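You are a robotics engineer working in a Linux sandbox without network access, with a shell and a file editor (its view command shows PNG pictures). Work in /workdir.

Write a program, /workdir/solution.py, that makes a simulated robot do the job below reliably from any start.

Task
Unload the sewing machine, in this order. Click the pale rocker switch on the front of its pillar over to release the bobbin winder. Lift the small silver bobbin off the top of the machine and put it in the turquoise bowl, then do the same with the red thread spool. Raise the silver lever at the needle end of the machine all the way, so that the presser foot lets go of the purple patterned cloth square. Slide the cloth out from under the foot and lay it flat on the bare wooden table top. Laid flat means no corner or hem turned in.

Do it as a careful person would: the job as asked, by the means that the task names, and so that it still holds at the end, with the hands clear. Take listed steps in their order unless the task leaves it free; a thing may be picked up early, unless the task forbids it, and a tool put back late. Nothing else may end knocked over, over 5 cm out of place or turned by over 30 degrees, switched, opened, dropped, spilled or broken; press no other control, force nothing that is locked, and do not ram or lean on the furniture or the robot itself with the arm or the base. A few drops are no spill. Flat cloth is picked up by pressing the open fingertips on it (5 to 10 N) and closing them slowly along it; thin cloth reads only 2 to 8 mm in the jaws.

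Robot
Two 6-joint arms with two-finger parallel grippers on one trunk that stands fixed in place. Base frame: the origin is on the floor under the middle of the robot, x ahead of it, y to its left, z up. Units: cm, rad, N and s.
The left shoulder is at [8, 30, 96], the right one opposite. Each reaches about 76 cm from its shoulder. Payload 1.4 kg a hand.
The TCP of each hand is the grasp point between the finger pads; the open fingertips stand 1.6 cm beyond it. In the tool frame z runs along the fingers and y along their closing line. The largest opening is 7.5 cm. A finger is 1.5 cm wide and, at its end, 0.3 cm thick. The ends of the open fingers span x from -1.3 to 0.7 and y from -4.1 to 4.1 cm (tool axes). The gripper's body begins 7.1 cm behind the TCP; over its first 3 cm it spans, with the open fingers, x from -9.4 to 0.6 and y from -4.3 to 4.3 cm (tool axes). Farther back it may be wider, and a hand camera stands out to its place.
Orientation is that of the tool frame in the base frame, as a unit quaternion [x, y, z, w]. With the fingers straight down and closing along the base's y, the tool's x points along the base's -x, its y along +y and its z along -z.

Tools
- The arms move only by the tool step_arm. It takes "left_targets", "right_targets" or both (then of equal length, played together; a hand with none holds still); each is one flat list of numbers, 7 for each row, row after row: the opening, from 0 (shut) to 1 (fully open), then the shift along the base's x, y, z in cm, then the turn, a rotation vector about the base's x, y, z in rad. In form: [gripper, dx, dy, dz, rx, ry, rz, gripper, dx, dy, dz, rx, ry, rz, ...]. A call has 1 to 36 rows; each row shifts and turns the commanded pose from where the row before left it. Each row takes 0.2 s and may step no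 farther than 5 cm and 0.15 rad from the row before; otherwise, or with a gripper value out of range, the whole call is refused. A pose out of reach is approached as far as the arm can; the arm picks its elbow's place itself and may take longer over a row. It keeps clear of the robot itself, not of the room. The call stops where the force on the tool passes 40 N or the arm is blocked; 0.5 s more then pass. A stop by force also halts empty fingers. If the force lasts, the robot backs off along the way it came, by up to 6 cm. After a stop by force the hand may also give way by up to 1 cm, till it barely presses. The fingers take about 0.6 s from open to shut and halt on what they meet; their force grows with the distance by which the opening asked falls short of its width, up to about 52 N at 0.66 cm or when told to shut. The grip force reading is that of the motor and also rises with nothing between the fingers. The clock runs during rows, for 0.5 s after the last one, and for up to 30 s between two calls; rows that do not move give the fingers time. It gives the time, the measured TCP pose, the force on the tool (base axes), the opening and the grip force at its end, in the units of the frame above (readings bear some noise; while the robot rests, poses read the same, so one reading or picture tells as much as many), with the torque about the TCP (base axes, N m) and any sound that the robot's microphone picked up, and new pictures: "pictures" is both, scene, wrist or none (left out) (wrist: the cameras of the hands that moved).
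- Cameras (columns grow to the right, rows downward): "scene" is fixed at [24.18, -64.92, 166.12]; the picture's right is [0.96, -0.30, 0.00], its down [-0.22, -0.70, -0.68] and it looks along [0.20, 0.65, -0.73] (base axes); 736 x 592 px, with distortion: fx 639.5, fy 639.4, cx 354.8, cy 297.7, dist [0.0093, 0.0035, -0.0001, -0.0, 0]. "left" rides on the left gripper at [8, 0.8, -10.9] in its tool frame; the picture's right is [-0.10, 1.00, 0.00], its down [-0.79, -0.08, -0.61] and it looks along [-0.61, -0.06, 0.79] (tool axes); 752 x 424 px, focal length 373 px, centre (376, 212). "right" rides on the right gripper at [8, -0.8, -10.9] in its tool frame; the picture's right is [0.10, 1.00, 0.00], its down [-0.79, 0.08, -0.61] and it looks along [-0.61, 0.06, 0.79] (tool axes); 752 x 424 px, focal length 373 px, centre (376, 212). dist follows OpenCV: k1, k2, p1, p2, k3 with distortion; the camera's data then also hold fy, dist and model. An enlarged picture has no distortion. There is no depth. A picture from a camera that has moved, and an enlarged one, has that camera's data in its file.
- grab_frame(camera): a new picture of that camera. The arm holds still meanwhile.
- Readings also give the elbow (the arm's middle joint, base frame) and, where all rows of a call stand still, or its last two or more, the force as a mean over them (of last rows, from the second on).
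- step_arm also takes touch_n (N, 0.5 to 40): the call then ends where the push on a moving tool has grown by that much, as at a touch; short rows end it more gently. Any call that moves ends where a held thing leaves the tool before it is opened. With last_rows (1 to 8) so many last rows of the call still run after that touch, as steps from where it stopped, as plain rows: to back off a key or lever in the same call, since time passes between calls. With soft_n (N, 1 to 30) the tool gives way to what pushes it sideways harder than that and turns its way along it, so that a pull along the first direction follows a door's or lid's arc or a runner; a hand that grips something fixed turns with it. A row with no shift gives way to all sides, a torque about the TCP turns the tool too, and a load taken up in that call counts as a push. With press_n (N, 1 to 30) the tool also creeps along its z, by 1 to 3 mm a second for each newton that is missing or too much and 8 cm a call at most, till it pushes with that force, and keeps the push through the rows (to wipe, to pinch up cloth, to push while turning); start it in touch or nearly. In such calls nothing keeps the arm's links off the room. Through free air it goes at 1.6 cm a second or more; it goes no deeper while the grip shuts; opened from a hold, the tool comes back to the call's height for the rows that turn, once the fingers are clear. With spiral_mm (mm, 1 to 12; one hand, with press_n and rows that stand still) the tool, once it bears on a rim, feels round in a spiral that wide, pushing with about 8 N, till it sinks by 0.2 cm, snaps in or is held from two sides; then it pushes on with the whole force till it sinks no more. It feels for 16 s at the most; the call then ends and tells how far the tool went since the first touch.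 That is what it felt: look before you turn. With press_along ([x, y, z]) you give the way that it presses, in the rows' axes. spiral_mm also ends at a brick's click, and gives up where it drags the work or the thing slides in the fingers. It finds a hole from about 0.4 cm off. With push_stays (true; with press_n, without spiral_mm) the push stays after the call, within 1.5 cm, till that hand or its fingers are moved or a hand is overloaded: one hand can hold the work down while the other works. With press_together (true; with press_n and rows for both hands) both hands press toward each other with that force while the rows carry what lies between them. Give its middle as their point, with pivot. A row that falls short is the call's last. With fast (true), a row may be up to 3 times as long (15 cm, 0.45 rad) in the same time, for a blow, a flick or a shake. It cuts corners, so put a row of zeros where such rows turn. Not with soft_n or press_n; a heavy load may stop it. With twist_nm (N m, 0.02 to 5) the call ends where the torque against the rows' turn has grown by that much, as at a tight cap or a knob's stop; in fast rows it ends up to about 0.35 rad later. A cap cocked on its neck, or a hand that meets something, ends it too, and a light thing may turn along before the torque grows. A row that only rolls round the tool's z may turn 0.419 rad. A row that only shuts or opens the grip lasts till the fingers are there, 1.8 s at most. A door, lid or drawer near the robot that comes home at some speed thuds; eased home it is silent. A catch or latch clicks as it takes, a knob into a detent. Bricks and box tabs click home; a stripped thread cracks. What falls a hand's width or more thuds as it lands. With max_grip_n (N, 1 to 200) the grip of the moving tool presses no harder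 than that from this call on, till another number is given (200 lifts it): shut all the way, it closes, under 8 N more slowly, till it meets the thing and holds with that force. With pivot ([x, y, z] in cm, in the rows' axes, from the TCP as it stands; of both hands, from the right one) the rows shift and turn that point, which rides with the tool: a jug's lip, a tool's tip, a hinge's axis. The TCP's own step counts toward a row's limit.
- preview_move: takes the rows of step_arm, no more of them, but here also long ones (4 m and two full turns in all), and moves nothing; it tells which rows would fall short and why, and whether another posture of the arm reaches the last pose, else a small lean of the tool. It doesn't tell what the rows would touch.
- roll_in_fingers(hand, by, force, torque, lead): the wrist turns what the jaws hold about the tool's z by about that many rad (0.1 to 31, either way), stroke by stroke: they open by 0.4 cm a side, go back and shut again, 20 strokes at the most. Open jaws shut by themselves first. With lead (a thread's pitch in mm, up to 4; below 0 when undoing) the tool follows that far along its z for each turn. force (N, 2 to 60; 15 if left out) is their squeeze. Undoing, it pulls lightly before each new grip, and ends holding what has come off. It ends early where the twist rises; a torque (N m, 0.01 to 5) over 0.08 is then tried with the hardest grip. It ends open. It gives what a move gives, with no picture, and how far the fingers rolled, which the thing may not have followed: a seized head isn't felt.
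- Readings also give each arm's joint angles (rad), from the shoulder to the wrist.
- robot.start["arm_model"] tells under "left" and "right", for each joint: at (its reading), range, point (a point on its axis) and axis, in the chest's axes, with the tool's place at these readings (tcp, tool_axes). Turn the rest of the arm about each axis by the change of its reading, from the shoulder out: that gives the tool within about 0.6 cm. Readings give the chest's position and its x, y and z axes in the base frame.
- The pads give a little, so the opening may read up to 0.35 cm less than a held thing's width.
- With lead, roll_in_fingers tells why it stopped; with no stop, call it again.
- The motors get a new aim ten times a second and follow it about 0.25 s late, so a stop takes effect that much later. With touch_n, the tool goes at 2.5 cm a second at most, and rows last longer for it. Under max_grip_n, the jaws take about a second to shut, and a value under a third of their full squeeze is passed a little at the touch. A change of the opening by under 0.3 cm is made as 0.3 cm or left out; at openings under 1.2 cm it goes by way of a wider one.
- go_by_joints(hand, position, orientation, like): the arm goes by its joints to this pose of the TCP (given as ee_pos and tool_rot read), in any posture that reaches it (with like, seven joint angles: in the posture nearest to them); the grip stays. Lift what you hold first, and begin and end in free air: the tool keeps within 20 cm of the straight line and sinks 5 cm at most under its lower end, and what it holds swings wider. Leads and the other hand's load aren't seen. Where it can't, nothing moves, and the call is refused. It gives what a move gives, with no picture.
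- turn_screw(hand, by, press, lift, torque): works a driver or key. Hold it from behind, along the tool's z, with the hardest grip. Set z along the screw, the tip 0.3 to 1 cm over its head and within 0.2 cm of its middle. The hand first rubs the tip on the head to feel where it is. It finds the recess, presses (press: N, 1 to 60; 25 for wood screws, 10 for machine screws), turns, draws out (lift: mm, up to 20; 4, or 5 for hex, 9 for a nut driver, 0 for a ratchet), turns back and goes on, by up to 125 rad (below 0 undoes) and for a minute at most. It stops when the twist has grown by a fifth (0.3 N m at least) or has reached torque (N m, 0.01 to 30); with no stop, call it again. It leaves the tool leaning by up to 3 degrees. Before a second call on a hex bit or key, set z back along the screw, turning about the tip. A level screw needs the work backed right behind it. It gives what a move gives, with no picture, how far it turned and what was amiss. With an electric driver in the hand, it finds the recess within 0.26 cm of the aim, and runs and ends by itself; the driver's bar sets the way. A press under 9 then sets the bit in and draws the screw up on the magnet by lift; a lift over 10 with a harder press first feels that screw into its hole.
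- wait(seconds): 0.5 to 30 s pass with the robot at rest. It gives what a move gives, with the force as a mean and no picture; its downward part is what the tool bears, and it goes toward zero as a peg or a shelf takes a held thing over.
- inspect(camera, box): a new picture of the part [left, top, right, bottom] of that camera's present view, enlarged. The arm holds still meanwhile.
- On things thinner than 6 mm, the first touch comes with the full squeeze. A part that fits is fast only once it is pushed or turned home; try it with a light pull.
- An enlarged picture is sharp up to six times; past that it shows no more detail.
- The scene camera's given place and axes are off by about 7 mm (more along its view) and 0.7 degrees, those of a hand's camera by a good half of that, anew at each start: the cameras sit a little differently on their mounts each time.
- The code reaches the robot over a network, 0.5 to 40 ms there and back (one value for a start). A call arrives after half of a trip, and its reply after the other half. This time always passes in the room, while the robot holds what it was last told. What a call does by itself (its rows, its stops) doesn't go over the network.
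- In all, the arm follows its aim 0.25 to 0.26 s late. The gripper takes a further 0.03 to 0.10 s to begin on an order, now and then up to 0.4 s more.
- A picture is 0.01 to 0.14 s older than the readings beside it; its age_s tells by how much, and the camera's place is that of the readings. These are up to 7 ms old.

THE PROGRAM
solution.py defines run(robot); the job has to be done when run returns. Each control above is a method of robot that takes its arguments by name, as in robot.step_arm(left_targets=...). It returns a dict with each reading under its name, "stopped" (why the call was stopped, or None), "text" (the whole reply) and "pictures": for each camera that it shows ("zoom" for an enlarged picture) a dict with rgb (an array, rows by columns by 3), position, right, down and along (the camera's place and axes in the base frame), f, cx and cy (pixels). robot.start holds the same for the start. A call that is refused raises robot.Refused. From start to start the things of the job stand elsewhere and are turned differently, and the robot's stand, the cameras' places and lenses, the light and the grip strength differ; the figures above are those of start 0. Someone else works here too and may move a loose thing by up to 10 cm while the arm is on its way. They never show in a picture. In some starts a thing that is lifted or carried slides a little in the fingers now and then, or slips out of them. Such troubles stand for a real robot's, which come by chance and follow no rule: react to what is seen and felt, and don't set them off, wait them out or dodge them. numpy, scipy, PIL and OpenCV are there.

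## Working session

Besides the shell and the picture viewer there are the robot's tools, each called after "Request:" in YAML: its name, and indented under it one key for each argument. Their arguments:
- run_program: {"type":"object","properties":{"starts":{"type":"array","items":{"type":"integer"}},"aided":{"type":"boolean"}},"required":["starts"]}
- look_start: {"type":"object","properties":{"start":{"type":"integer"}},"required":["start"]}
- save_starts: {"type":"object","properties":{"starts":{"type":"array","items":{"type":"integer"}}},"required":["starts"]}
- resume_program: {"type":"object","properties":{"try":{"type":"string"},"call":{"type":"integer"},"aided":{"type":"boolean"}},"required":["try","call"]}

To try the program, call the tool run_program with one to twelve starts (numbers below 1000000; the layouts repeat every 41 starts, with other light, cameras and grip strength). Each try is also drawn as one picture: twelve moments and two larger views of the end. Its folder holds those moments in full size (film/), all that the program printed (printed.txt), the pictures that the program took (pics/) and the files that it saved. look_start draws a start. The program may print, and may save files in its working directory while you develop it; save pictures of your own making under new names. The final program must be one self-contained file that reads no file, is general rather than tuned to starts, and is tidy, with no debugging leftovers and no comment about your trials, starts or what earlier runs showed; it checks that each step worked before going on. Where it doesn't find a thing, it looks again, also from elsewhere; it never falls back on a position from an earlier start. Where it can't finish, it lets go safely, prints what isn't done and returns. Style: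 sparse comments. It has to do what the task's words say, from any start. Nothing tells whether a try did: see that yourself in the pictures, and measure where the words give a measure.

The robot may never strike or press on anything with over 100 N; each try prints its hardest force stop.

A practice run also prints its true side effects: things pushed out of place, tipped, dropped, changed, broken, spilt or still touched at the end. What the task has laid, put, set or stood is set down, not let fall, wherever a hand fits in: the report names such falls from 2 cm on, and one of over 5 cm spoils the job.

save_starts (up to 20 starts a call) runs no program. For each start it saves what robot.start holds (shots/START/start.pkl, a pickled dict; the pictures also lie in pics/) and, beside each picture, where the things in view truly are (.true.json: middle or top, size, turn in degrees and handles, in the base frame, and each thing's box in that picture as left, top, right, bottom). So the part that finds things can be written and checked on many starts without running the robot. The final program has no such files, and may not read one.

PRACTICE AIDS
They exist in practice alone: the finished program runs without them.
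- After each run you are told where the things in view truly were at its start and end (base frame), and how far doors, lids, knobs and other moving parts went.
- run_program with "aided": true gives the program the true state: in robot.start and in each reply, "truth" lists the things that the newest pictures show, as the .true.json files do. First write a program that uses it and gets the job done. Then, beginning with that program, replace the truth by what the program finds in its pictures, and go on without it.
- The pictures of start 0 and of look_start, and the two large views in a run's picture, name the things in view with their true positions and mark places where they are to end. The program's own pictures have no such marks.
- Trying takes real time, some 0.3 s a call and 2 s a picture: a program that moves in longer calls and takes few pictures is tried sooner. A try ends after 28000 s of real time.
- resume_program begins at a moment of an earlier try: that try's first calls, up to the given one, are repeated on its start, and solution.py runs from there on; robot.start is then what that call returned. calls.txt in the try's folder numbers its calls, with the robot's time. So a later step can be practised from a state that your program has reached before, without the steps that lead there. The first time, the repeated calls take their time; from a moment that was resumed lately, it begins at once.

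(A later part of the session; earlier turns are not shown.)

View /workdir/view/b.png

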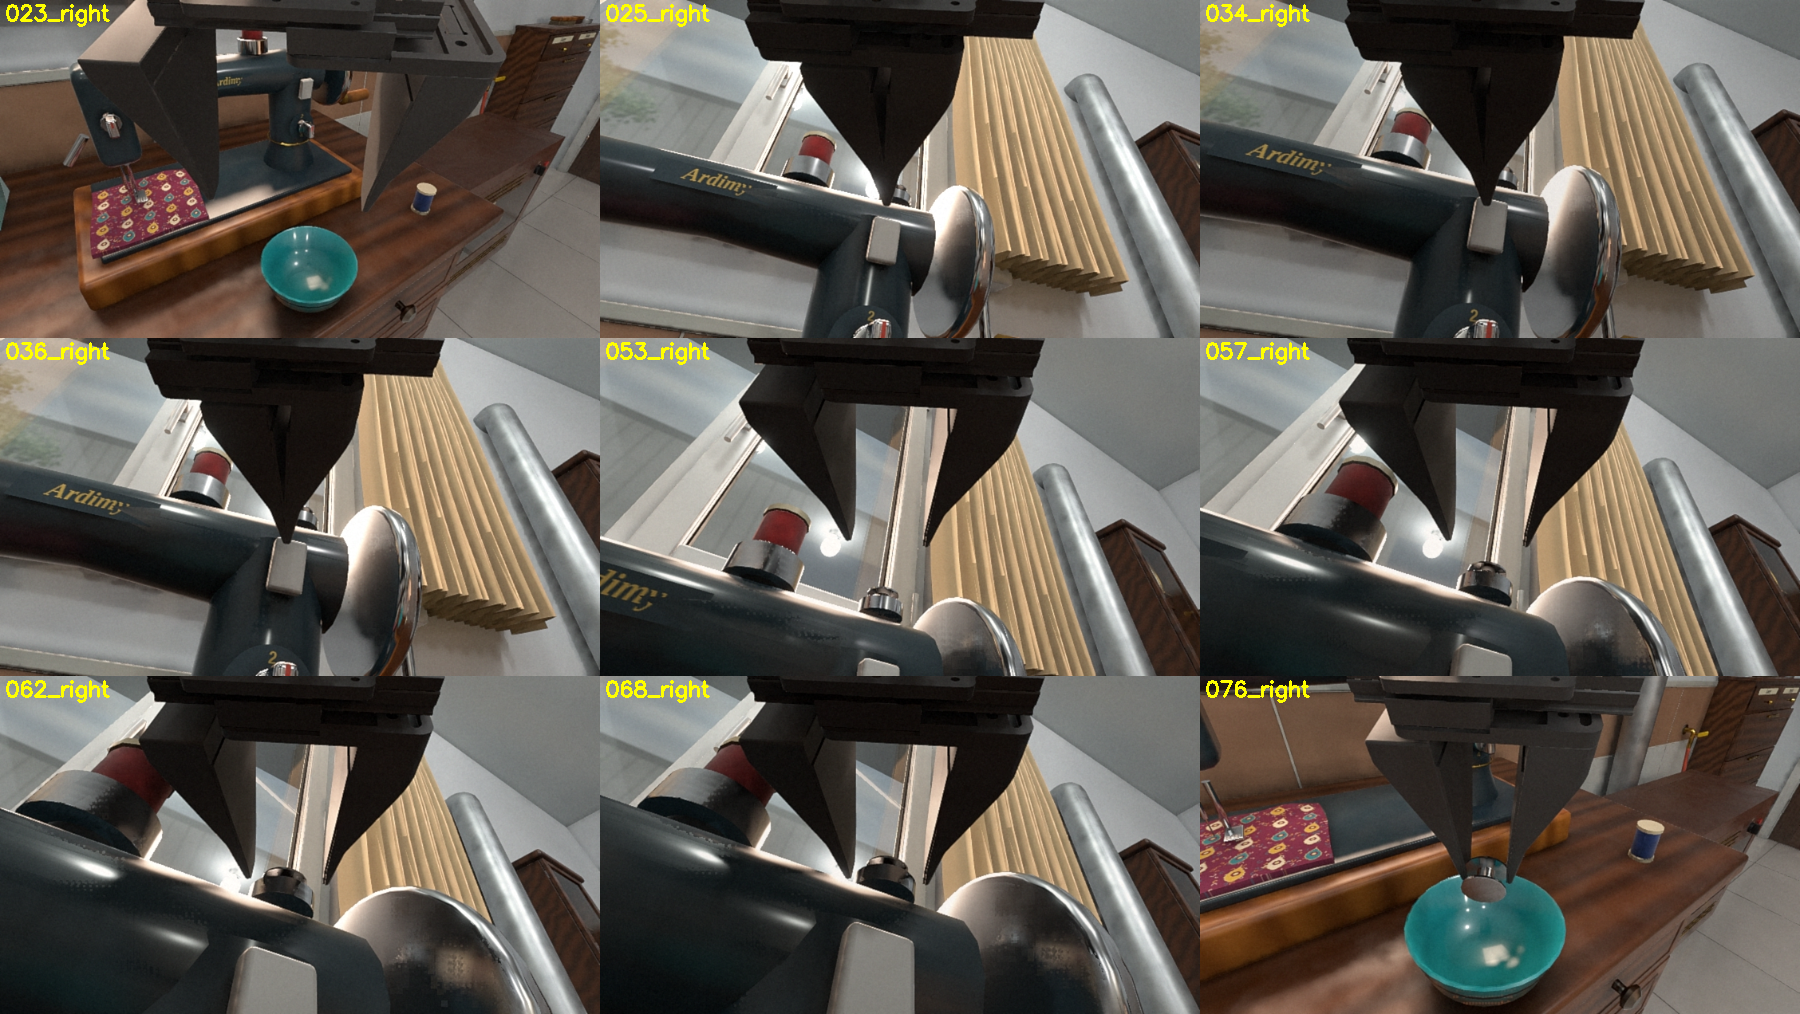

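View /workdir/runs/080_start798529/film.png

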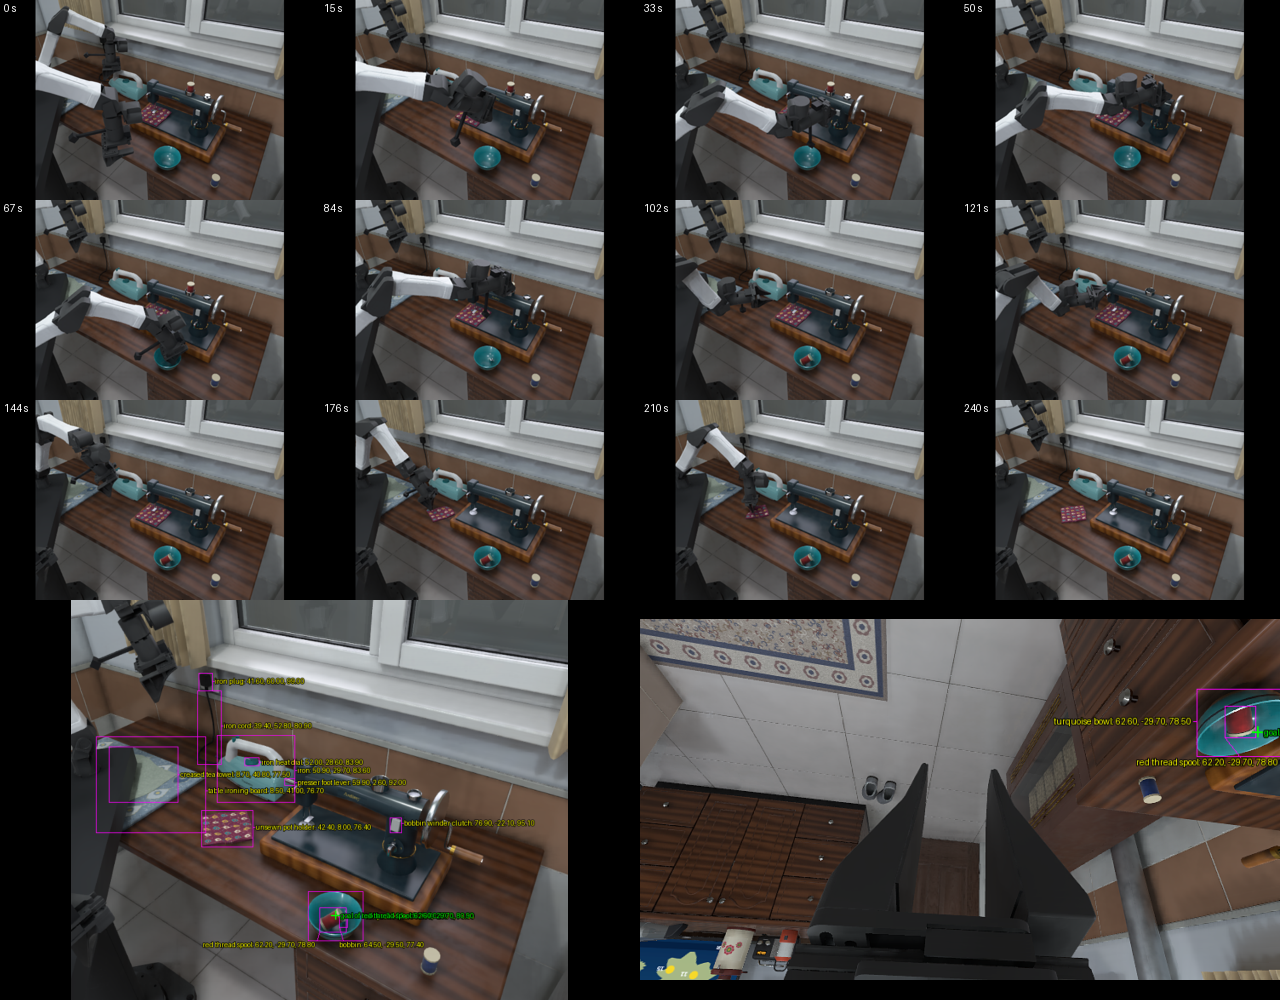

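```bash
cd /workdir; cat src/b_hand.py
```

```text
# ------------------------------------------------------------------ moving

FULL_WIDTH = 7.5
TIP, TOE = np.array([0.0, 0.0, 1.5]), np.array([0.66, 0.0, 1.4])
TRUNK, SHOULDER_RADIUS = Part('plain', box([-20, -40, 0], [17, 40, 85.3])), 6.0
BACK_OF_TABLE = Part('plain', box([-58, 8.2, 0], [-30, 19.8, 15]))
OBSTACLES = BODY[1:3] + BODY[4:] + lever_shape(0) + [BACK_OF_TABLE]
STIFFNESS = np.array([80, 80, 80, 10, 10, 10])
JOINT_DOUBT = np.diag(np.radians([1, 1.5, 1.5, 2, 2, 2.5]) ** 2)
MACHINE_DOUBT, LOCAL_DOUBT = spread([2, 2, 1], [0.5, 0.5, 2]), spread(0.3, 0.6)


def facing(swing, pitch, roll=0):
    """Tool axes: fingers swung from the frame's y toward -x, pitched down and rolled, in degrees."""
    level = np.array([-Z, -X, Y]).T
    return turn(Z * np.radians(swing)) @ turn(-X * np.radians(pitch)) @ level @ turn(Z * np.radians(roll))


def placed(axes, point, on_tool=(0, 0, 0)):
    return pose(axes, point - axes @ on_tool)


def between(start, end):
    return np.r_[end[:3, 3] - start[:3, 3], rotvec(end[:3, :3] @ start[:3, :3].T)]


def pieces(step, cm, rad):
    return int(max(norm(step[:3]) / cm, norm(step[3:]) / rad)) + 1


def rows_between(start, end):
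    step = between(start, end)
    count = pieces(step, 4.9, 0.145)
    return [step / count] * count


def pressing(force):
    return dict(press_n=norm(force), press_along=list(force / norm(force)))


class Arm:
    """The joint model, to tell what a hand can reach and to allow for friction."""

    def __init__(self, start, side):
        model, joints = start['arm_model'][side], [0, 1, 3, 4, 5, 6]
        chest = pose(np.array(start['chest axes']).T, start['chest position'])
        self.rest = np.array(model['at'])[joints]
        self.low, self.high = np.array(model['range'])[joints].T
        self.points = apply(chest, np.array(model['point'])[joints])
        self.axes = np.array(model['axis'])[joints] @ chest[:3, :3].T
        self.tool = chest @ pose(turn(rotvec(np.array(model['tool_axes']).T)), model['tcp'])
        upper, lower = np.diff(self.points[1:4], axis=0)
        self.low[2] = self.rest[2] - np.arccos(upper @ lower / norm(upper) / norm(lower)) + 0.05

    def forward(self, angles):
        link, points, axes = np.eye(4), [], []
        for point, axis, spin in zip(self.points, self.axes, turn(self.axes * (angles - self.rest)[:, None])):
            points.append(apply(link, point))
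            axes.append(link[:3, :3] @ axis)
            link = link @ pose(spin, point - spin @ point)
        return link @ self.tool, np.array(points), np.array(axes)

    def solve(self, target, angles):
        """The joint angles nearest to a pose, and by how much they miss it."""
        for _ in range(40):
            tool, points, axes = self.forward(angles)
            error = between(tool, target) * [1, 1, 1, 20, 20, 20]
            if norm(error) < 0.005:
                break
            gain = np.c_[np.cross(axes, tool[:3, 3] - points), 20 * axes].T
            step = np.linalg.solve(gain.T @ gain + np.eye(6), gain.T @ error)
            angles = np.clip(angles + step * min(1, 0.4 / np.abs(step).max()), self.low, self.high)
        return angles, norm(error)

    def slack(self, target):
        """How far the joints stay from their ends at this pose in rad; below zero if out of reach."""
        angles, miss = self.solve(target, self.rest)
        if miss > 0.03:
            return -miss / 20
        return min(np.min((angles - self.low) * [1, 1, 0.4, 1, 1, 1]), np.min(self.high - angles))

    def give(self, angles, force):
        """How far each joint yields in rad when the fingertips push with that force."""
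        tool, points, axes = self.forward(angles)
        return np.cross(axes, apply(tool, TIP) - points) @ force / 100 / STIFFNESS

    def friction(self, place):
        """How far each joint trails its command in rad; at the shoulder that grows with the reach."""
        return np.array([3.3, 0.18 * norm((place - self.points[1])[:2]), 7, 7, 3.3, 4.5]) / 1000


class Hand:
    """One hand, moved in the machine's frame, with what its camera has shown of its true pose."""

    def __init__(self, robot, side):
        self.robot, self.side, self.arm = robot, side, Arm(robot.start, side)
        self.lag, self.slid, self.give, self.stickiness = np.zeros(6), np.zeros(6), np.zeros(6), np.ones(6)
        self.note(robot.start)
        self.mount = self.given_mount = inv(self.reading) @ View(robot.start['pictures'][side]).given
        self.machine, self.looked, self.shots = np.eye(4), self.reading, []
        self.faults, self.doubt = np.zeros(18), block_diag(JOINT_DOUBT, MACHINE_DOUBT, LOCAL_DOUBT)
        self.opening, self.holding, self.heard = FULL_WIDTH, 0.0, ''

    def note(self, reply):
        self.reply = reply
        axes = Rotation.from_quat(reply[self.side + '_tool_rot']).as_matrix()
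        self.reading = pose(axes, reply[self.side + '_ee_pos'])
        self.width = reply[self.side + '_grip_width']
        self.angles = self.arm.solve(self.reading, np.delete(reply[self.side + '_joint angles'], 2))[0]

    def effects(self, angles):
        """How the tool's pose is changed by the faults: offsets of the joints and of the machine, and a local rest."""
        tool, points, axes = self.arm.forward(angles)
        inward = inv(self.machine)
        place, points, axes = apply(inward, tool[:3, 3]), apply(inward, points), axes @ self.machine[:3, :3]
        whole = np.eye(6)
        whole[:3, 3:] = np.cross(np.eye(3), place).T
        return np.c_[np.c_[np.cross(axes, place - points), axes].T, whole, np.eye(6)]

    def placing(self, reading, angles=None):
        read = inv(self.machine) @ reading
        return nudge(read, self.effects(self.angles if angles is None else angles) @ self.faults, read[:3, 3])

    def as_read(self, target, angles=None):
        change = self.effects(self.angles if angles is None else angles) @ self.faults
        return self.machine @ nudge(target, -change, target[:3, 3])

    @property
    def tool(self):
        return self.placing(self.reading)

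    def slack(self, *targets):
        """The least room at these poses, from the joints' ends and from the robot's own body."""
        poses = [self.as_read(target) for target in targets]
        points = np.concatenate([apply(target, hand_points(FULL_WIDTH)) for target in poses])
        room = min(TRUNK.distance(points).min(), norm(points - self.arm.points[1], axis=1).min() - SHOULDER_RADIUS)
        return min(room / 10, *map(self.arm.slack, poses))

    def clearance(self, targets, obstacles):
        shapes = hand_points(self.opening), hand_points(1)
        points = np.concatenate([apply(target, shape) for target in targets for shape in shapes])
        return min(part.distance(points).min() for part in obstacles)

    def choose(self, options, poses, enough=0.15, obstacles=()):
        """The first option whose poses are well within reach and clear of the obstacles, else the best one."""
        rated = []
        for option in options:
            targets = poses(*option)
            room = self.clearance(targets, obstacles) / 10 if obstacles else 1
            rated.append((min(room, self.slack(*targets)), option))
            if rated[-1][0] > enough:
                break
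        room, option = max(rated, key=lambda item: item[0])
        dlog('  chose %.2f' % room, np.round(option, 1))  #DEV
        if room < -0.05:
            raise Unfinished('the hand cannot get there')
        return option

    def watch(self, point, distance, angles):
        """Go to where the camera has the point in plain view, ahead of the fingers and past the trunk."""
        def poses(swing, pitch):
            return [placed(facing(swing, pitch), point, apply(self.mount, distance * (Z - 0.25 * Y)))]

        def past_trunk(target):
            line = np.linspace((self.machine @ target @ self.mount)[:3, 3], apply(self.machine, point) - 9.5 * X)
            return min(TRUNK.distance(line).min(), 2.5) if self.slack(target) > 0 else -99
        angles = angles + [(self.bearing(point), pitch) for pitch in (70, 60, 50, 42)]
        rooms = [past_trunk(*poses(*option)) for option in angles]
        angles = [option for option, room in zip(angles, rooms) if room > max(rooms) - 0.7]
        self.move(*poses(*self.choose(angles, poses, 0.2, OBSTACLES)), within=2.0)

    def bearing(self, point):
        """The swing at which the fingers point straight away from the shoulder."""
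        away = point - apply(inv(self.machine), self.arm.points[0])
        return np.degrees(np.arctan2(-away[0], away[1]))

    def error(self, target):
        tool = self.tool
        return target[:3, 3] - tool[:3, 3], np.degrees(norm(rotvec(target[:3, :3] @ tool[:3, :3].T)))

    def play(self, steps, openings=None, **options):
        openings = np.full(len(steps), self.opening) if openings is None else openings
        rows = np.c_[openings / FULL_WIDTH, steps].ravel().tolist()
        self.note(self.robot.step_arm(**{self.side + '_targets': rows}, **options))
        dev_step(self, steps, options)  #DEV
        stopped = self.reply['stopped']
        self.heard += str(self.reply.get('heard') or '')
        if stopped:
            self.unwind()
        if self.holding and (self.width < self.holding or 'left the tool' in str(stopped)):
            self.holding = 0.0
            raise Slipped
        return stopped

    def travel(self, *targets, pace=3.0, free=True, **options):
        """Go through the poses on straight lines, each joint led by its lag; in free air a stop is an error."""
        steps, last, angles, lag = [], self.tool, self.angles, self.lag
        aim = self.arm.forward(angles + lag)[0]
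        for target in targets:
            way = between(last, target)
            count = pieces(way, pace, 0.1)
            for part in np.arange(1, count + 1)[:, None] / count * way:
                read = self.as_read(nudge(last, part, last[:3, 3]), angles)
                ahead, band = self.arm.solve(read, angles)[0], self.stickiness * self.arm.friction(read[:3, 3])
                angles, lag = ahead, np.clip(0.4 * lag + (ahead - angles) * band / 0.001, -band, band)
                aim, before = self.arm.forward(angles + lag)[0], aim
                steps += rows_between(before, aim)
            last = target
        steps += [np.zeros(6)] * 2
        for first in range(0, len(steps), 36):
            stopped = self.play(steps[first:first + 36], **options)
            if stopped and free:
                raise Blocked
            if stopped:
                return stopped
        short = angles - self.angles
        if free:
            lesson = np.clip(short / band, -1, 1) * (lag - self.slid) / band * (np.abs(lag) > 0.9 * band)
            self.stickiness = np.clip(self.stickiness * (1 + [0.04, 0.12, 0.04, 0, 0, 0] * lesson), 0.6, 2.2)
        self.slid = np.where(np.abs(lag) > 0.9 * band, lag, self.slid)
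        self.lag = np.clip(lag + short, -band, band) if free else lag + short
        dlog('      err', self.error(targets[-1])[0], 'dq', 1e3 * short.round(4), 'lag', (1e3 * self.lag).round(), self.stickiness[:3])  #DEV
        return None

    def lean(self, force, rows=4, steady=False):
        """Push with that force where the fingertips bear, leading the soft joints so that they don't skid."""
        force = self.machine[:3, :3] @ force
        last, self.give = self.give, self.arm.give(self.angles, force)
        aims = [self.arm.forward(self.angles + give)[0] for give in np.linspace(last, self.give, rows + 1)]
        steps = [row for start, end in zip(aims, aims[1:]) for row in rows_between(start, end)]
        return self.play(steps + [np.zeros(6)] * 2, **(pressing(force) if steady else {}))

    def unwind(self):
        """Note that the hand has caught up with its command."""
        self.lag, self.give = np.zeros(6), np.zeros(6)

    def next_aim(self, goal, within):
        """Where to go to get nearer to the goal, or None if the hand is near enough."""
        gap, angle = self.error(goal)
        trimmed = self.trimmed(gap)
        if angle > 4 or norm(gap) > max(1.4, within) or norm(between(trimmed, goal)[:3]) > max(0.35, within):
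            return goal
        return trimmed if norm(self.error(trimmed)[0]) > within else None

    def move(self, *targets, pace=3.0, within=0.6):
        """Travel, then make up for what the soft joints have left over."""
        if len(targets) > 1:
            self.travel(*targets, pace=pace)
        for _ in range(6):
            aim = self.next_aim(targets[-1], within)
            if aim is None:
                break
            self.travel(aim, pace=pace)
            if 'out of reach' in self.reply['text']:
                break

    def back_off(self):
        """Draw back from whatever the hand has run into."""
        tool = self.tool
        self.travel(shift(Z - 5 * tool[:3, 2]) @ tool, pace=1.5, free=False)

    def trimmed(self, gap):
        """The pose shifted by about that much with the light joints, since the shoulder sticks and slips."""
        tool, points, axes = self.arm.forward(self.angles)
        gain = np.cross(axes, tool[:3, 3] - points).T
        damping = np.diag([20, 1e4, 18, 3, 4, 20]) ** 2
        change = np.linalg.solve(gain.T @ gain + damping, gain.T @ self.machine[:3, :3] @ gap)
        return self.placing(self.arm.forward(self.angles + change)[0])

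    def grip(self, opening, **options):
        self.opening = opening
        self.play([np.zeros(6)] * 3, **options)
        return self.width

    def stroke(self, force, start, end):
        """Press the fingertips down and move them slowly from one opening to another; they follow a fold down."""
        spreading = end > start
        for _ in range(3):
            self.lean(-Z * force, steady=spreading)
            stopped = self.play([np.zeros(6)] * 14, np.r_[np.linspace(start, end, 12), end, end], max_grip_n=200,
                                **(pressing(-Z * force) if spreading else {}))
            if not (stopped or 'out of reach' in self.reply['text']) or abs(self.width - end) < 0.8:
                break
            self.unwind()
            start = self.opening = self.width
        self.opening = end
        self.lean(np.zeros(3))
        return self.width

    def release(self, opening):
        self.holding = 0.0
        self.grip(opening)

    def silhouette(self):
        """Solids round the arm's links and the hand, in the base frame."""
        points, cube = self.arm.forward(self.angles)[1], box([-4, -4, -4], [4, 4, 4], 2.5)
        links = [np.r_[a + cube, b + cube] for a, b in zip(points, points[1:])]
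        return links + [apply(self.reading, hand_points(FULL_WIDTH))]

    def picture(self, held=()):
        view = View(self.robot.grab_frame(camera=self.side)['pictures'][self.side])
        side = max(4.6, self.width / 2 + 2.6)
        own = [part.points for part in finger_shapes(self.width)] + [box([-9, -side, -8], [0.9, side, -5.9])]
        view.free[view.cover(own + list(held), self.mount)] = 0
        view.frame = self.tool @ self.mount
        return view

    def look(self, parts, held=(), others=()):
        """A picture with its camera placed on the parts' outline; the hand's pose is set right by it."""
        kept = np.exp(-0.05 - norm(between(self.looked, self.reading) * [1, 1, 1, 20, 20, 20]) / 40)
        fade, effects = np.r_[np.ones(12), np.full(6, kept)], self.effects(self.angles)
        self.faults, self.doubt, self.looked = self.faults * fade, self.doubt * np.outer(fade, fade), self.reading
        self.doubt[12:, 12:] += (1 - kept ** 2) * LOCAL_DOUBT
        view, tool, prior = self.picture(held), self.tool, effects @ self.doubt @ effects.T
        frame, support, left = fit([(view, parts)], view.frame, prior, tool[:3, 3], others)
        if support < 0.55:
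            more = spread(0.8, 2)
            wider = fit([(view, parts)], view.frame, prior + more, tool[:3, 3], others)
            if wider[1] > max(support + 0.12, 0.45):
                frame, support, left = wider
                prior, self.doubt[12:, 12:] = prior + more, self.doubt[12:, 12:] + more
        change = between(tool, frame @ inv(self.mount))
        view.fitted = support > min(0.3 + 0.2 * norm(change[:3]), 0.55) and len(Edges(view, frame, parts, others)) > 40
        if view.fitted:
            gain = self.doubt @ effects.T @ inv(prior)
            self.faults += gain @ change
            self.doubt -= gain @ (prior - left) @ gain.T
            view.frame = frame
        view.support, view.prior = support, prior  #DEV
        dev_look(self, view, parts, support, tool)  #DEV
        return view

    def guide(self, target, parts, within=0.15, tries=5, others=()):
        """Move to a pose by sight; tells whether the hand was seen to be there."""
        for _ in range(tries):
            self.move(target, pace=1.5, within=0.7 * within)
            if self.look(parts, (), others).fitted and self.next_aim(target, within) is None:
                return True
        return False

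    def calibrate(self):
        """Find how the camera sits on the hand from the outline of the fingers, here and where it was done before."""
        for opening in (FULL_WIDTH, 2.5):
            self.grip(opening)
            view = View(self.robot.grab_frame(camera=self.side)['pictures'][self.side])
            view.free[320:] = 0
            self.shots.insert(0, (view, finger_shapes(self.width)))
        given, best = self.given_mount, (self.mount, 0.25)
        prior = spread(0.35, 0.3) + spread_along(given, 0.8)
        for first in range(len(self.shots)):
            found = fit(self.shots[first:] + self.shots[:first], given, prior, given[:3, 3])
            best = max(best, found, key=lambda item: item[1])
        mount, support = best[:2]  #DEV
        dev_mount(self, self.shots[:2], mount, support)  #DEV
        self.mount = best[0]
```

```bash
cd /workdir; python3 - <<'E'
import glob,re,collections
for d in sorted(glob.glob('runs/0[67]*')+glob.glob('runs/080*')):
    try: L=[l.split() for l in open(d+'/calls.txt')]
    except: continue
    if not L or L[0][0]!='1': continue
    s=''.join('s' if l[3]=='step_arm' else 'g' for l in L)
    m=re.search(r's{5,}',s[22:])
    if m and len(s)>100: 
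        i=22+m.start(); t=[float(l[1]) for l in L[i-1:i+len(m.group())]]
        print(d[5:],i,len(m.group()),[round(b-a,1) for a,b in zip(t,t[1:])])
E
cat dev/res.sh dev/var.sh; cat src/z_dev.py | head -120
```

```text
060_start127 24 5 [1.7, 1.7, 1.8, 1.3, 2.0]
061_start127 24 5 [1.7, 1.7, 1.8, 1.3, 2.0]
062_start127 24 5 [1.7, 1.7, 1.8, 1.3, 2.0]
063_start129 34 5 [1.3, 1.2, 1.1, 1.1, 1.2]
064_start1231 38 5 [2.0, 1.7, 1.8, 1.9, 2.9]
064_start1234 28 9 [1.8, 1.7, 1.7, 1.7, 1.7, 1.8, 1.3, 1.1, 1.9]
064_start1238 25 5 [1.6, 1.7, 1.8, 1.3, 1.9]
064_start1242 37 5 [2.1, 1.7, 1.7, 1.8, 3.3]
064_start1253 23 5 [1.9, 1.7, 1.7, 1.3, 2.2]
064_start1260 23 5 [1.8, 1.7, 1.7, 1.3, 2.0]
064_start1266 33 6 [1.2, 1.2, 1.1, 1.1, 1.2, 1.2]
064_start1267 27 7 [1.7, 1.7, 1.7, 1.7, 1.8, 1.3, 1.9]
064_start1268 29 5 [1.8, 1.7, 1.7, 1.3, 1.9]
064_start1269 39 5 [1.3, 1.1, 1.2, 1.1, 1.1]
065_start1238 25 5 [1.6, 1.7, 1.8, 1.3, 1.9]
066_start1234 38 5 [2.1, 1.8, 1.7, 1.7, 3.3]
066_start1238 25 7 [1.9, 1.7, 1.7, 1.7, 1.7, 1.4, 1.9]
066_start1260 23 5 [1.8, 1.9, 1.8, 1.3, 1.9]
067_start1238 25 5 [1.6, 1.7, 1.8, 1.3, 1.9]
067_start1275 28 6 [1.9, 1.7, 1.8, 1.7, 1.4, 2.0]
068_start1238 25 5 [1.6, 1.7, 1.8, 1.3, 1.9]
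069_start214834 37 6 [1.3, 1.1, 1.2, 1.1, 1.1, 1.2]
069_start338700 24 5 [1.7, 1.7, 1.4, 1.1, 2.2]
069_start347274 24 5 [1.8, 1.7, 1.7, 1.4, 1.9]
069_start43056 34 6 [2.2, 1.7, 1.7, 1.8, 3.1, 1.1]
069_start485791 24 6 [1.9, 1.8, 1.7, 1.3, 1.2, 2.2]
069_start629664 25 5 [1.8, 1.8, 1.7, 1.4, 2.0]
069_start716188 41 5 [1.9, 1.7, 1.9, 1.7, 3.0]
069_start73780 35 6 [2.0, 1.7, 1.7, 1.8, 3.3, 1.1]
069_start840959 27 5 [1.8, 1.7, 1.7, 1.4, 1.9]
069_start875979 27 8 [1.6, 1.7, 1.7, 1.8, 1.7, 1.7, 1.3, 2.0]
069_start880066 39 5 [2.2, 1.8, 1.7, 2.0, 3.1]
069_start931714 30 6 [1.7, 1.7, 1.8, 1.7, 1.4, 1.9]
071_start123457 36 6 [2.1, 1.7, 1.7, 1.8, 3.1, 1.1]
071_start19364 36 6 [2.1, 1.7, 1.7, 1.8, 3.3, 1.1]
071_start250001 27 7 [1.6, 1.8, 1.7, 1.7, 1.7, 1.4, 1.9]
071_start333331 38 6 [2.2, 1.7, 1.8, 1.7, 2.9, 1.1]
071_start444449 39 5 [2.1, 1.7, 1.7, 1.7, 3.3]
071_start502 40 5 [2.3, 1.7, 1.7, 1.7, 3.1]
071_start555557 27 11 [1.6, 1.7, 1.7, 1.8, 1.7, 1.7, 1.7, 1.7, 1.8, 1.3, 1.9]
071_start65537 23 8 [1.7, 1.7, 1.7, 1.7, 1.7, 1.3, 1.1, 2.0]
071_start666679 36 6 [2.1, 1.7, 1.7, 1.8, 1.9, 3.1]
071_start777781 35 6 [2.0, 1.8, 1.8, 1.7, 3.4, 1.1]
071_start7781 39 6 [2.0, 1.7, 1.7, 1.8, 1.9, 3.3]
071_start999983 36 5 [2.1, 1.7, 1.7, 1.8, 3.1]
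072_start250001 27 6 [1.8, 1.7, 1.7, 1.7, 1.4, 1.9]
072_start555557 24 5 [1.6, 1.8, 1.7, 1.3, 2.0]
072_start7781 24 5 [1.9, 1.7, 1.8, 1.3, 2.0]
072_start999983 88 10 [1.9, 3.1, 1.8, 1.7, 1.8, 1.3, 1.5, 1.8, 1.7, 1.7]
073_start250001 27 6 [1.8, 1.7, 1.7, 1.7, 1.4, 1.9]
074_start555557 24 5 [1.6, 1.8, 1.7, 1.3, 2.0]
078_start250001 27 8 [1.8, 1.7, 1.7, 1.7, 1.4, 1.5, 3.6, 3.8]
079_start200150 41 6 [2.1, 1.7, 1.7, 1.7, 1.9, 3.2]
079_start293279 41 6 [2.0, 1.8, 1.7, 1.7, 3.1, 1.1]
079_start402236 23 5 [1.7, 1.7, 1.8, 1.3, 2.0]
079_start467034 39 6 [2.1, 1.7, 1.8, 1.7, 3.4, 1.1]
079_start507231 27 5 [1.7, 1.7, 1.7, 1.3, 2.0]
079_start543586 23 5 [1.8, 1.7, 1.7, 1.4, 1.9]
079_start674024 35 6 [2.2, 1.8, 1.7, 1.8, 3.3, 1.2]
079_start743621 23 5 [1.6, 1.8, 1.7, 1.4, 1.9]
079_start789560 23 6 [1.8, 1.8, 1.7, 1.7, 1.3, 2.2]
079_start801714 24 5 [1.6, 1.8, 1.7, 1.3, 2.0]
079_start870932 34 6 [2.0, 1.8, 1.7, 1.7, 3.1, 1.2]
079_start897177 39 5 [2.1, 1.7, 1.8, 1.7, 3.0]
080_start131114 25 8 [1.7, 1.7, 1.7, 1.7, 1.7, 1.8, 1.3, 1.9]
080_start163708 43 6 [2.2, 1.7, 1.7, 1.7, 1.9, 3.3]
080_start186659 39 5 [2.2, 1.7, 1.8, 1.7, 3.2]
080_start224339 38 6 [2.0, 1.7, 1.7, 1.7, 3.2, 1.1]
080_start292257 22 5 [1.2, 1.1, 1.1, 1.2, 1.1]
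080_start343391 24 5 [1.6, 1.8, 1.7, 1.3, 2.0]
080_start357965 35 6 [1.8, 1.7, 1.7, 1.8, 3.3, 1.1]
080_start5909 27 10 [1.7, 1.7, 1.7, 1.7, 1.7, 1.7, 1.7, 1.7, 1.3, 1.9]
080_start680189 37 6 [2.2, 1.8, 1.7, 2.2, 3.0, 1.1]
080_start798529 40 6 [1.8, 1.7, 1.7, 1.9, 2.9, 1.2]
080_start869593 37 6 [2.1, 1.7, 1.7, 1.8, 3.3, 1.1]
080_start923050 39 6 [2.1, 1.7, 1.7, 1.8, 3.1, 1.2]
#!/bin/bash
# res.sh RUN STATE [xN] : build for resuming, print the call number
cd /workdir
python3 build.py dev dev/${3:-x0}.py runs/$1/state_$2.pkl
t=$(grep -a "=== STATE $2 time" runs/$1/dev.txt | tail -1 | awk '{print ($(NF-1)>$NF)?$(NF-1):$NF}')
grep -a -A2 " $t s" runs/$1/calls.txt
#!/bin/bash
# var.sh RUN STATE xN 'python line'
cd /workdir
python3 - "$3" "$4" <<'P'
import sys
t=open('dev/%s.py'%sys.argv[1]).read().replace('#VAR',sys.argv[2])
open('dev/xv.py','w').write(t)
P
bash dev/res.sh $1 $2 xv | head -2


import time, os
DEV = dict(n=0, log=open('dev.txt', 'w'), views=[], robot=None)
np.set_printoptions(precision=2, suppress=True, linewidth=200)


def dlog(*a):
    print(*a, file=DEV['log'], flush=True)


def dev_step(hand, steps, options):
    r = hand.reply
    total = np.sum(steps, 0)
    sound = [l for l in r['text'].splitlines() if 'sound' in l.lower() or 'hear' in l.lower()]
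    t = hand.tool
    dlog('t%.1f' % r['time'], hand.side[0], len(steps), 'd', total[:3], '%.0f' % np.degrees(norm(total[3:])), {k: np.round(v, 1).tolist() for k, v in options.items()} or '', '->', t[:3, 3],
         'pitch %.0f' % np.degrees(-np.arcsin(t[2, 2])), 'w', hand.width, 'g', r[hand.side + '_finger_force'], 'F', hand.machine[:3, :3].T @ r[hand.side + '_contact_force'], r['stopped'] or '', *sound)
    more = [l for l in r['text'].splitlines() if not l.startswith(('left_', 'right_', 'chest', 'time', 'right joints', 'left joints', 'heard', 'stopped', 'stops so far'))]
    if more:
        dlog('   TEXT', more)


def dev_save(view, name, parts=(), frame=None, marks=()):
    DEV['n'] += 1
    im = np.ascontiguousarray((255 * (view.raw / 255.) ** 0.75).astype(np.uint8))
    if len(parts):
        for p in Edges(view, view.frame if frame is None else frame, parts, (), 4).pixels:
            cv2.circle(im, tuple(p.round().astype(int)), 0, (0, 255, 0), -1)
    for p in marks:
        cv2.circle(im, tuple(np.clip(view.project(p), -999, 9999).round().astype(int)), 3, (255, 255, 0), 1)
    if view.size[0] == 752:
        im = np.ascontiguousarray(im[::-1, ::-1])
    cv2.putText(im, '%d %s' % (DEV['n'], name), (4, 16), 0, 0.55, (255, 255, 0), 2)
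    cv2.imwrite('v%03d.jpg' % DEV['n'], im[..., ::-1], [1, 92])
    with open('v%03d.pkl' % DEV['n'], 'wb') as f:
        pickle.dump(dict(png=cv2.imencode('.png', view.raw)[1], f=view.f, centre=view.centre, given=view.given, frame=view.frame, free=np.packbits(view.free), name=name), f)
    return DEV['n']


def dev_look(hand, view, parts, support, before):
    n = dev_save(view, 'q%.2f' % support, parts)
    dlog('  look v%d q %.2f' % (n, support), 'moved', hand.tool[:3, 3] - before[:3, 3], 'joints', np.degrees(hand.faults[:6]).round(1), 'at', hand.tool[:3, 3])


def dev_mount(hand, shots, mount, support):
    for view, parts in shots:
        n = dev_save(view, 'mount %.2f' % support, parts, mount)
    o = offset(mount, hand.given_mount, hand.given_mount[:3, 3])
    dlog('  mount v%d q %.2f' % (n, support), o[:3], np.degrees(o[3:]))


def dev_truth(job, *names):
    if 'truth' not in job.robot.start and BLOB is None:
        return
    r = job.robot.grab_frame(camera='scene')
    dev_save(View(r['pictures']['scene']), 'scene')
    t = r.get('truth')
    if not t:
        return
    t = {x['name']: x for x in (t if isinstance(t, list) else t['things'])}
    if 'sewing machine' in t:
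        m = t['sewing machine']
        DEV['M'] = pose(turn(Z * np.radians(m['yaw'])), np.r_[m['centre'][:2], 76])
    M = DEV.get('M', job.right.machine)
    for name in names:
        for k, x in t.items():
            if name == k:
                dlog('  TRUTH', k, apply(inv(M), x['centre']), {a: x[a] for a in ('now', 'tilt', 'lies_open', 'top_z') if a in x}, apply(inv(M), x['own_corners']).round(1).tolist() if 'own_corners' in x else '')


def dev_pack(v):
    return dict(jpg=cv2.imencode('.png', v.raw)[1], f=v.f, centre=v.centre, given=v.given, frame=v.frame, free=np.packbits(v.free))


def dev_unpack(d):
    g = d['given']
    v = View(dict(rgb=cv2.imdecode(d['jpg'], 1), f=d['f'], cx=d['centre'][0] + .5, cy=d['centre'][1] + .5, right=g[:3, 0], down=g[:3, 1], along=g[:3, 2], position=g[:3, 3]))
    v.frame, v.free = d['frame'], np.unpackbits(d['free'])[:v.free.size].reshape(v.free.shape)
    return v


def dev_state(job, name):
    if name.isdigit():
        DEV['step'] = int(name)
    hands = {h.side: {k: v for k, v in h.__dict__.items() if k not in ('robot', 'reply', 'arm', 'shots')} for h in (job.left, job.right)}
    arms = {h.side: h.arm.__dict__ for h in (job.left, job.right)}
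    rest = {k: v for k, v in job.__dict__.items() if k not in ('robot', 'left', 'right', 'before') and not isinstance(v, (View, Hand))}
    before = [dev_pack(v) for v in getattr(job, 'before', [[]])[0]]
    DEV['states'] = DEV.get('states', 0) + 1
    name = name if not os.path.exists('state_%s.pkl' % name) else '%s%d' % (name, DEV['states'])
    pickle.dump(dict(hands=hands, arms=arms, rest=rest, M=DEV.get('M'), step=DEV.get('step', 0), before=before), open('state_%s.pkl' % name, 'wb'))
    dlog('=== STATE', name, 'time', job.right.reply['time'], job.left.reply['time'])


BLOB = None


def dev_start(job):
    if BLOB is None:
        return 0
    import base64
    s = pickle.loads(base64.b64decode(BLOB))
    job.__dict__.update(s['rest'])
    job.before = [dev_unpack(d) for d in s['before']], job.bowl
    for side in ('left', 'right'):
        h = getattr(job, side)
        h.__dict__.update(s['hands'][side])
        h.arm.__dict__.update(s['arms'][side])
    if s['M'] is not None:
        DEV['M'] = s['M']
    DEV['step'] = s['step']
    return s['step']


class Hand(Hand):
    def __init__(self, robot, side):
        if BLOB is None:
            return super().__init__(robot, side)
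        self.robot, self.arm, self.reply, self.shots = robot, Arm.__new__(Arm), dict(time=0, stopped=None), []
```

```bash
cd /workdir; cat > solution.py <<'E'
import numpy as np
def run(robot):
    s = robot.start
    print({k: s[k] for k in ('time', 'right_ee_pos', 'right_tool_rot', 'right_contact_force', 'right_grip_width')})
    print(s.get('heard'))
    r = robot.inspect(camera='right', box=[280, 90, 480, 250])
    r = robot.grab_frame(camera='scene')
    t = r.get('truth') or []
    for x in (t if isinstance(t, list) else t['things']):
        if 'clutch' in x['name'] or x['name'] == 'sewing machine':
            print(x)
E
grep -n "ROCKER" src/a_vision.py; sed -n '/^def rocker_shape/,/^$/p' src/a_vision.py
```

```text
24:ROCKER = np.array([11.0, -4.0, 19.0])
25:ROCKER_TILT = 8.0
184:    return [Part('white', box([-0.9, -0.62, -1.4], [0.9, 0.18, 1.4], 0.2) @ turn(X * np.radians(tilt)).T + ROCKER)]
def rocker_shape(tilt):
    return [Part('white', box([-0.9, -0.62, -1.4], [0.9, 0.18, 1.4], 0.2) @ turn(X * np.radians(tilt)).T + ROCKER)]
```

Request:
resume_program:
  try: "080_start292257"
  call: 33
  aided: true

```text
start 292257: the program ran to its end; ended at 46 s after 2 calls; force stops 0; side effects: sewer winder is still touched; picture: runs/081_start292257/film.png
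truly, at the start (base frame, cm): bobbin winder clutch middle [76.9, -22.1, 95.0], turned to 16.0 degrees (shut 0.0, open 16.0); bobbin middle [81.0, -20.2, 101.2], turned -135.0 degrees; turquoise bowl middle [58.5, -26.3, 78.5], turned -24.0 degrees; red thread spool middle [75.7, -14.8, 102.4], turned -135.0 degrees; presser foot lever middle [60.4, 2.1, 90.3], turned to 50.0 degrees (shut 0.0, open 50.0); unsewn pot holder middle [62.3, -3.8, 81.8], its own corners [[52.9, -3.5, 81.9], [61.8, -12.7, 81.8], [71.4, -4.3, 81.8], [62.5, 5.0, 81.8]], 100% lying open; mending table top [47.4, 14.8, 76.0], turned -45.0 degrees; iron heat dial middle [52.0, 28.6, 83.9], turned to 0.0 degrees (shut 0.0, open 270.0); iron middle [50.9, 29.7, 83.6], turned -45.0 degrees; iron cord middle [39.4, 52.8, 80.9]; thread tension knob middle [59.9, -4.5, 94.5], turned to 0.0 degrees (shut 0.0, open 240.0); creased tea towel middle [8.7, 40.8, 77.5], its own corners [[-13.3, 44.4, 77.5], [10.4, 20.7, 77.5], [28.8, 36.6, 77.5], [5.0, 60.4, 77.5]], 100% lying open; table ironing board middle [8.5, 41.0, 76.7], turned -45.0 degrees; presser foot middle [63.4, -1.7, 83.7], slid to 1.2 (shut 0.0, open 1.2); sewing machine middle [72.1, -11.3, 88.7], turned -45.0 degrees; blue thread spool middle [77.8, -42.4, 78.2], turned -135.0 degrees
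truly, at the end (base frame, cm): bobbin winder clutch middle [76.9, -22.1, 95.0], turned to 6.9 degrees (shut 0.0, open 16.0); bobbin middle [81.0, -20.2, 101.2], turned -135.0 degrees; turquoise bowl middle [58.5, -26.3, 78.5], turned -24.0 degrees; red thread spool middle [75.7, -14.8, 102.4], turned -135.0 degrees; presser foot lever middle [60.4, 2.1, 90.3], turned to 50.0 degrees (shut 0.0, open 50.0); unsewn pot holder middle [62.3, -3.8, 81.8], its own corners [[52.9, -3.5, 81.9], [61.8, -12.7, 81.8], [71.4, -4.3, 81.8], [62.5, 5.0, 81.8]], 100% lying open; mending table top [47.4, 14.8, 76.0], turned -45.0 degrees; stitch length knob middle [76.5, -22.5, 89.0], turned to 0.0 degrees (shut 0.0, open 180.0); sewing machine flywheel middle [84.5, -23.7, 96.5], turned to 0.0 degrees (shut 0.0, open 360.0); sewing machine crank middle [89.1, -28.3, 91.2], turned to 0.0 degrees (shut 0.0, open 360.0); sewing machine middle [72.1, -11.3, 88.7], turned -45.0 degrees; thread tension knob middle [59.9, -4.5, 94.5], turned to 0.0 degrees (shut 0.0, open 240.0); blue thread spool middle [77.8, -42.4, 78.2], turned -135.0 degrees; presser foot middle [63.4, -1.7, 83.7], slid to 1.2 (shut 0.0, open 1.2); iron heat dial middle [52.0, 28.6, 83.9], turned to 0.0 degrees (shut 0.0, open 270.0); iron cord middle [39.4, 52.8, 80.9]
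truly, parts that move: bobbin winder clutch turns from 0 (shut) to 16 (open) degrees: 16 at the start, 6.9 to 16 on the way, 6.9 at the end; presser foot lever turns from 0 (shut) to 50 (open) degrees: 50 at the start, 50 to 50 on the way, 50 at the end; iron heat dial turns from 0 (shut) to 270 (open) degrees: 0 at the start, 0 to 0 on the way, 0 at the end; thread tension knob turns from 0 (shut) to 240 (open) degrees: 0 at the start, 0 to 0 on the way, 0 at the end; presser foot slides from 0 (shut) to 12 (open) mm: 12 at the start, 12 to 12 on the way, 12 at the end; sewing machine flywheel turns from 0 (shut) to 360 (open) degrees: -0 at the start, -0 to -0 on the way, 0 at the end; sewing machine crank turns from 0 (shut) to 360 (open) degrees: -0 at the start, -0 to -0 on the way, 0 at the end; thread drawer slides from 0 (shut) to 328 (open) mm: 0 at the start, 0 to 0 on the way, 0 at the end
{'time': 46.1, 'right_ee_pos': [75.53, -22.69, 95.64], 'right_tool_rot': [-0.162, 0.693, 0.16, 0.684], 'right_contact_force': [-8.9, -3.6, 2.1], 'right_grip_width': 0.0}
None
{'name': 'bobbin winder clutch', 'centre': [76.9, -22.1, 95.0], 'handles': [[76.7, -22.3, 95.9]], 'moves': 'turns', 'axis': [0.71, -0.71, 0.0], 'pivot': [77.1, -21.8, 95.0], 'now': 6.9, 'shut_open': [0.0, 16.0]}
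{'name': 'sewing machine', 'centre': [72.1, -11.3, 88.7], 'size': [42.0, 21.0, 25.4], 'yaw': -45.0, 'tilt': 0, 'foot_top_z': [76.0, 101.4]}
```

Request:
resume_program:
  try: "080_start292257"
  call: 38
  aided: true

```text
start 292257: the program ran to its end; ended at 55 s after 2 calls; force stops 0; side effects: sewer winder is still touched; picture: runs/082_start292257/film.png
truly, at the start (base frame, cm): bobbin winder clutch middle [76.9, -22.1, 95.0], turned to 16.0 degrees (shut 0.0, open 16.0); bobbin middle [81.0, -20.2, 101.2], turned -135.0 degrees; turquoise bowl middle [58.5, -26.3, 78.5], turned -24.0 degrees; red thread spool middle [75.7, -14.8, 102.4], turned -135.0 degrees; presser foot lever middle [60.4, 2.1, 90.3], turned to 50.0 degrees (shut 0.0, open 50.0); unsewn pot holder middle [62.3, -3.8, 81.8], its own corners [[52.9, -3.5, 81.9], [61.8, -12.7, 81.8], [71.4, -4.3, 81.8], [62.5, 5.0, 81.8]], 100% lying open; mending table top [47.4, 14.8, 76.0], turned -45.0 degrees; iron heat dial middle [52.0, 28.6, 83.9], turned to 0.0 degrees (shut 0.0, open 270.0); iron middle [50.9, 29.7, 83.6], turned -45.0 degrees; iron cord middle [39.4, 52.8, 80.9]; thread tension knob middle [59.9, -4.5, 94.5], turned to 0.0 degrees (shut 0.0, open 240.0); creased tea towel middle [8.7, 40.8, 77.5], its own corners [[-13.3, 44.4, 77.5], [10.4, 20.7, 77.5], [28.8, 36.6, 77.5], [5.0, 60.4, 77.5]], 100% lying open; table ironing board middle [8.5, 41.0, 76.7], turned -45.0 degrees; presser foot middle [63.4, -1.7, 83.7], slid to 1.2 (shut 0.0, open 1.2); sewing machine middle [72.1, -11.3, 88.7], turned -45.0 degrees; blue thread spool middle [77.8, -42.4, 78.2], turned -135.0 degrees
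truly, at the end (base frame, cm): bobbin winder clutch middle [76.9, -22.1, 95.0], turned to 6.6 degrees (shut 0.0, open 16.0); bobbin middle [81.0, -20.1, 101.2], turned -135.0 degrees; turquoise bowl middle [58.5, -26.3, 78.5], turned -24.0 degrees; red thread spool middle [75.7, -14.8, 102.4], turned -135.0 degrees; presser foot lever middle [60.5, 2.1, 90.3], turned to 50.0 degrees (shut 0.0, open 50.0); unsewn pot holder middle [62.3, -3.8, 81.8], its own corners [[52.9, -3.5, 81.9], [61.8, -12.7, 81.8], [71.4, -4.3, 81.8], [62.5, 5.0, 81.8]], 100% lying open; mending table top [47.4, 14.8, 76.0], turned -45.0 degrees; stitch length knob middle [76.5, -22.5, 89.0], turned to 0.0 degrees (shut 0.0, open 180.0); sewing machine flywheel middle [84.5, -23.7, 96.5], turned to 0.0 degrees (shut 0.0, open 360.0); sewing machine crank middle [89.1, -28.3, 91.2], turned to 0.0 degrees (shut 0.0, open 360.0); sewing machine middle [72.1, -11.3, 88.7], turned -45.0 degrees; thread tension knob middle [59.9, -4.5, 94.5], turned to 0.0 degrees (shut 0.0, open 240.0); blue thread spool middle [77.8, -42.4, 78.2], turned -135.0 degrees; presser foot middle [63.4, -1.7, 83.7], slid to 1.2 (shut 0.0, open 1.2); iron plug middle [41.6, 60.0, 99.0], turned -45.0 degrees; iron heat dial middle [52.0, 28.6, 83.9], turned to 0.0 degrees (shut 0.0, open 270.0)
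truly, parts that move: bobbin winder clutch turns from 0 (shut) to 16 (open) degrees: 16 at the start, 6.6 to 16 on the way, 6.6 at the end; presser foot lever turns from 0 (shut) to 50 (open) degrees: 50 at the start, 50 to 50 on the way, 50 at the end; iron heat dial turns from 0 (shut) to 270 (open) degrees: 0 at the start, 0 to 0 on the way, 0 at the end; thread tension knob turns from 0 (shut) to 240 (open) degrees: 0 at the start, 0 to 0 on the way, 0 at the end; presser foot slides from 0 (shut) to 12 (open) mm: 12 at the start, 12 to 12 on the way, 12 at the end; stitch length knob turns from 0 (shut) to 180 (open) degrees: 0 at the start, 0 to 0 on the way, 0 at the end; sewing machine flywheel turns from 0 (shut) to 360 (open) degrees: 0 at the start, 0 to 0 on the way, 0 at the end; sewing machine crank turns from 0 (shut) to 360 (open) degrees: 0 at the start, 0 to 0 on the way, 0 at the end
{'time': 54.7, 'right_ee_pos': [75.57, -22.36, 95.73], 'right_tool_rot': [-0.164, 0.69, 0.16, 0.686], 'right_contact_force': [-24.1, -10.6, 2.7], 'right_grip_width': 0.0}
None
{'name': 'bobbin winder clutch', 'centre': [76.9, -22.1, 95.0], 'handles': [[76.7, -22.3, 95.9]], 'moves': 'turns', 'axis': [0.71, -0.71, 0.0], 'pivot': [77.2, -21.8, 95.0], 'now': 6.6, 'shut_open': [0.0, 16.0]}
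{'name': 'sewing machine', 'centre': [72.1, -11.3, 88.7], 'size': [42.0, 21.0, 25.4], 'yaw': -45.0, 'tilt': 0, 'foot_top_z': [76.0, 101.4]}
```

```bash
cd /workdir; cp dev/final_d.py solution.py; ls -t runs | head -3
```

```text
082_start292257
081_start292257
080_start798529
```

```bash
cd /workdir; ls runs/081_start292257/pics runs/082_start292257/pics; python3 - <<'E'
import cv2,glob,numpy as np
ims=[]
for r in ('081','082'):
    f=sorted(glob.glob(f'runs/{r}_start292257/pics/*zoom*.png'))[-1]
    im=cv2.imread(f)[::-1,::-1]; im=(255*(im/255.)**0.7).astype(np.uint8); ims.append(cv2.resize(im,(750,600)))
cv2.imwrite('view/a.png',np.concatenate(ims,1))
E
```

```text
runs/081_start292257/pics:
042_zoom.json
042_zoom.png
043_scene.json
043_scene.png

runs/082_start292257/pics:
050_zoom.json
050_zoom.png
051_scene.json
051_scene.png
```

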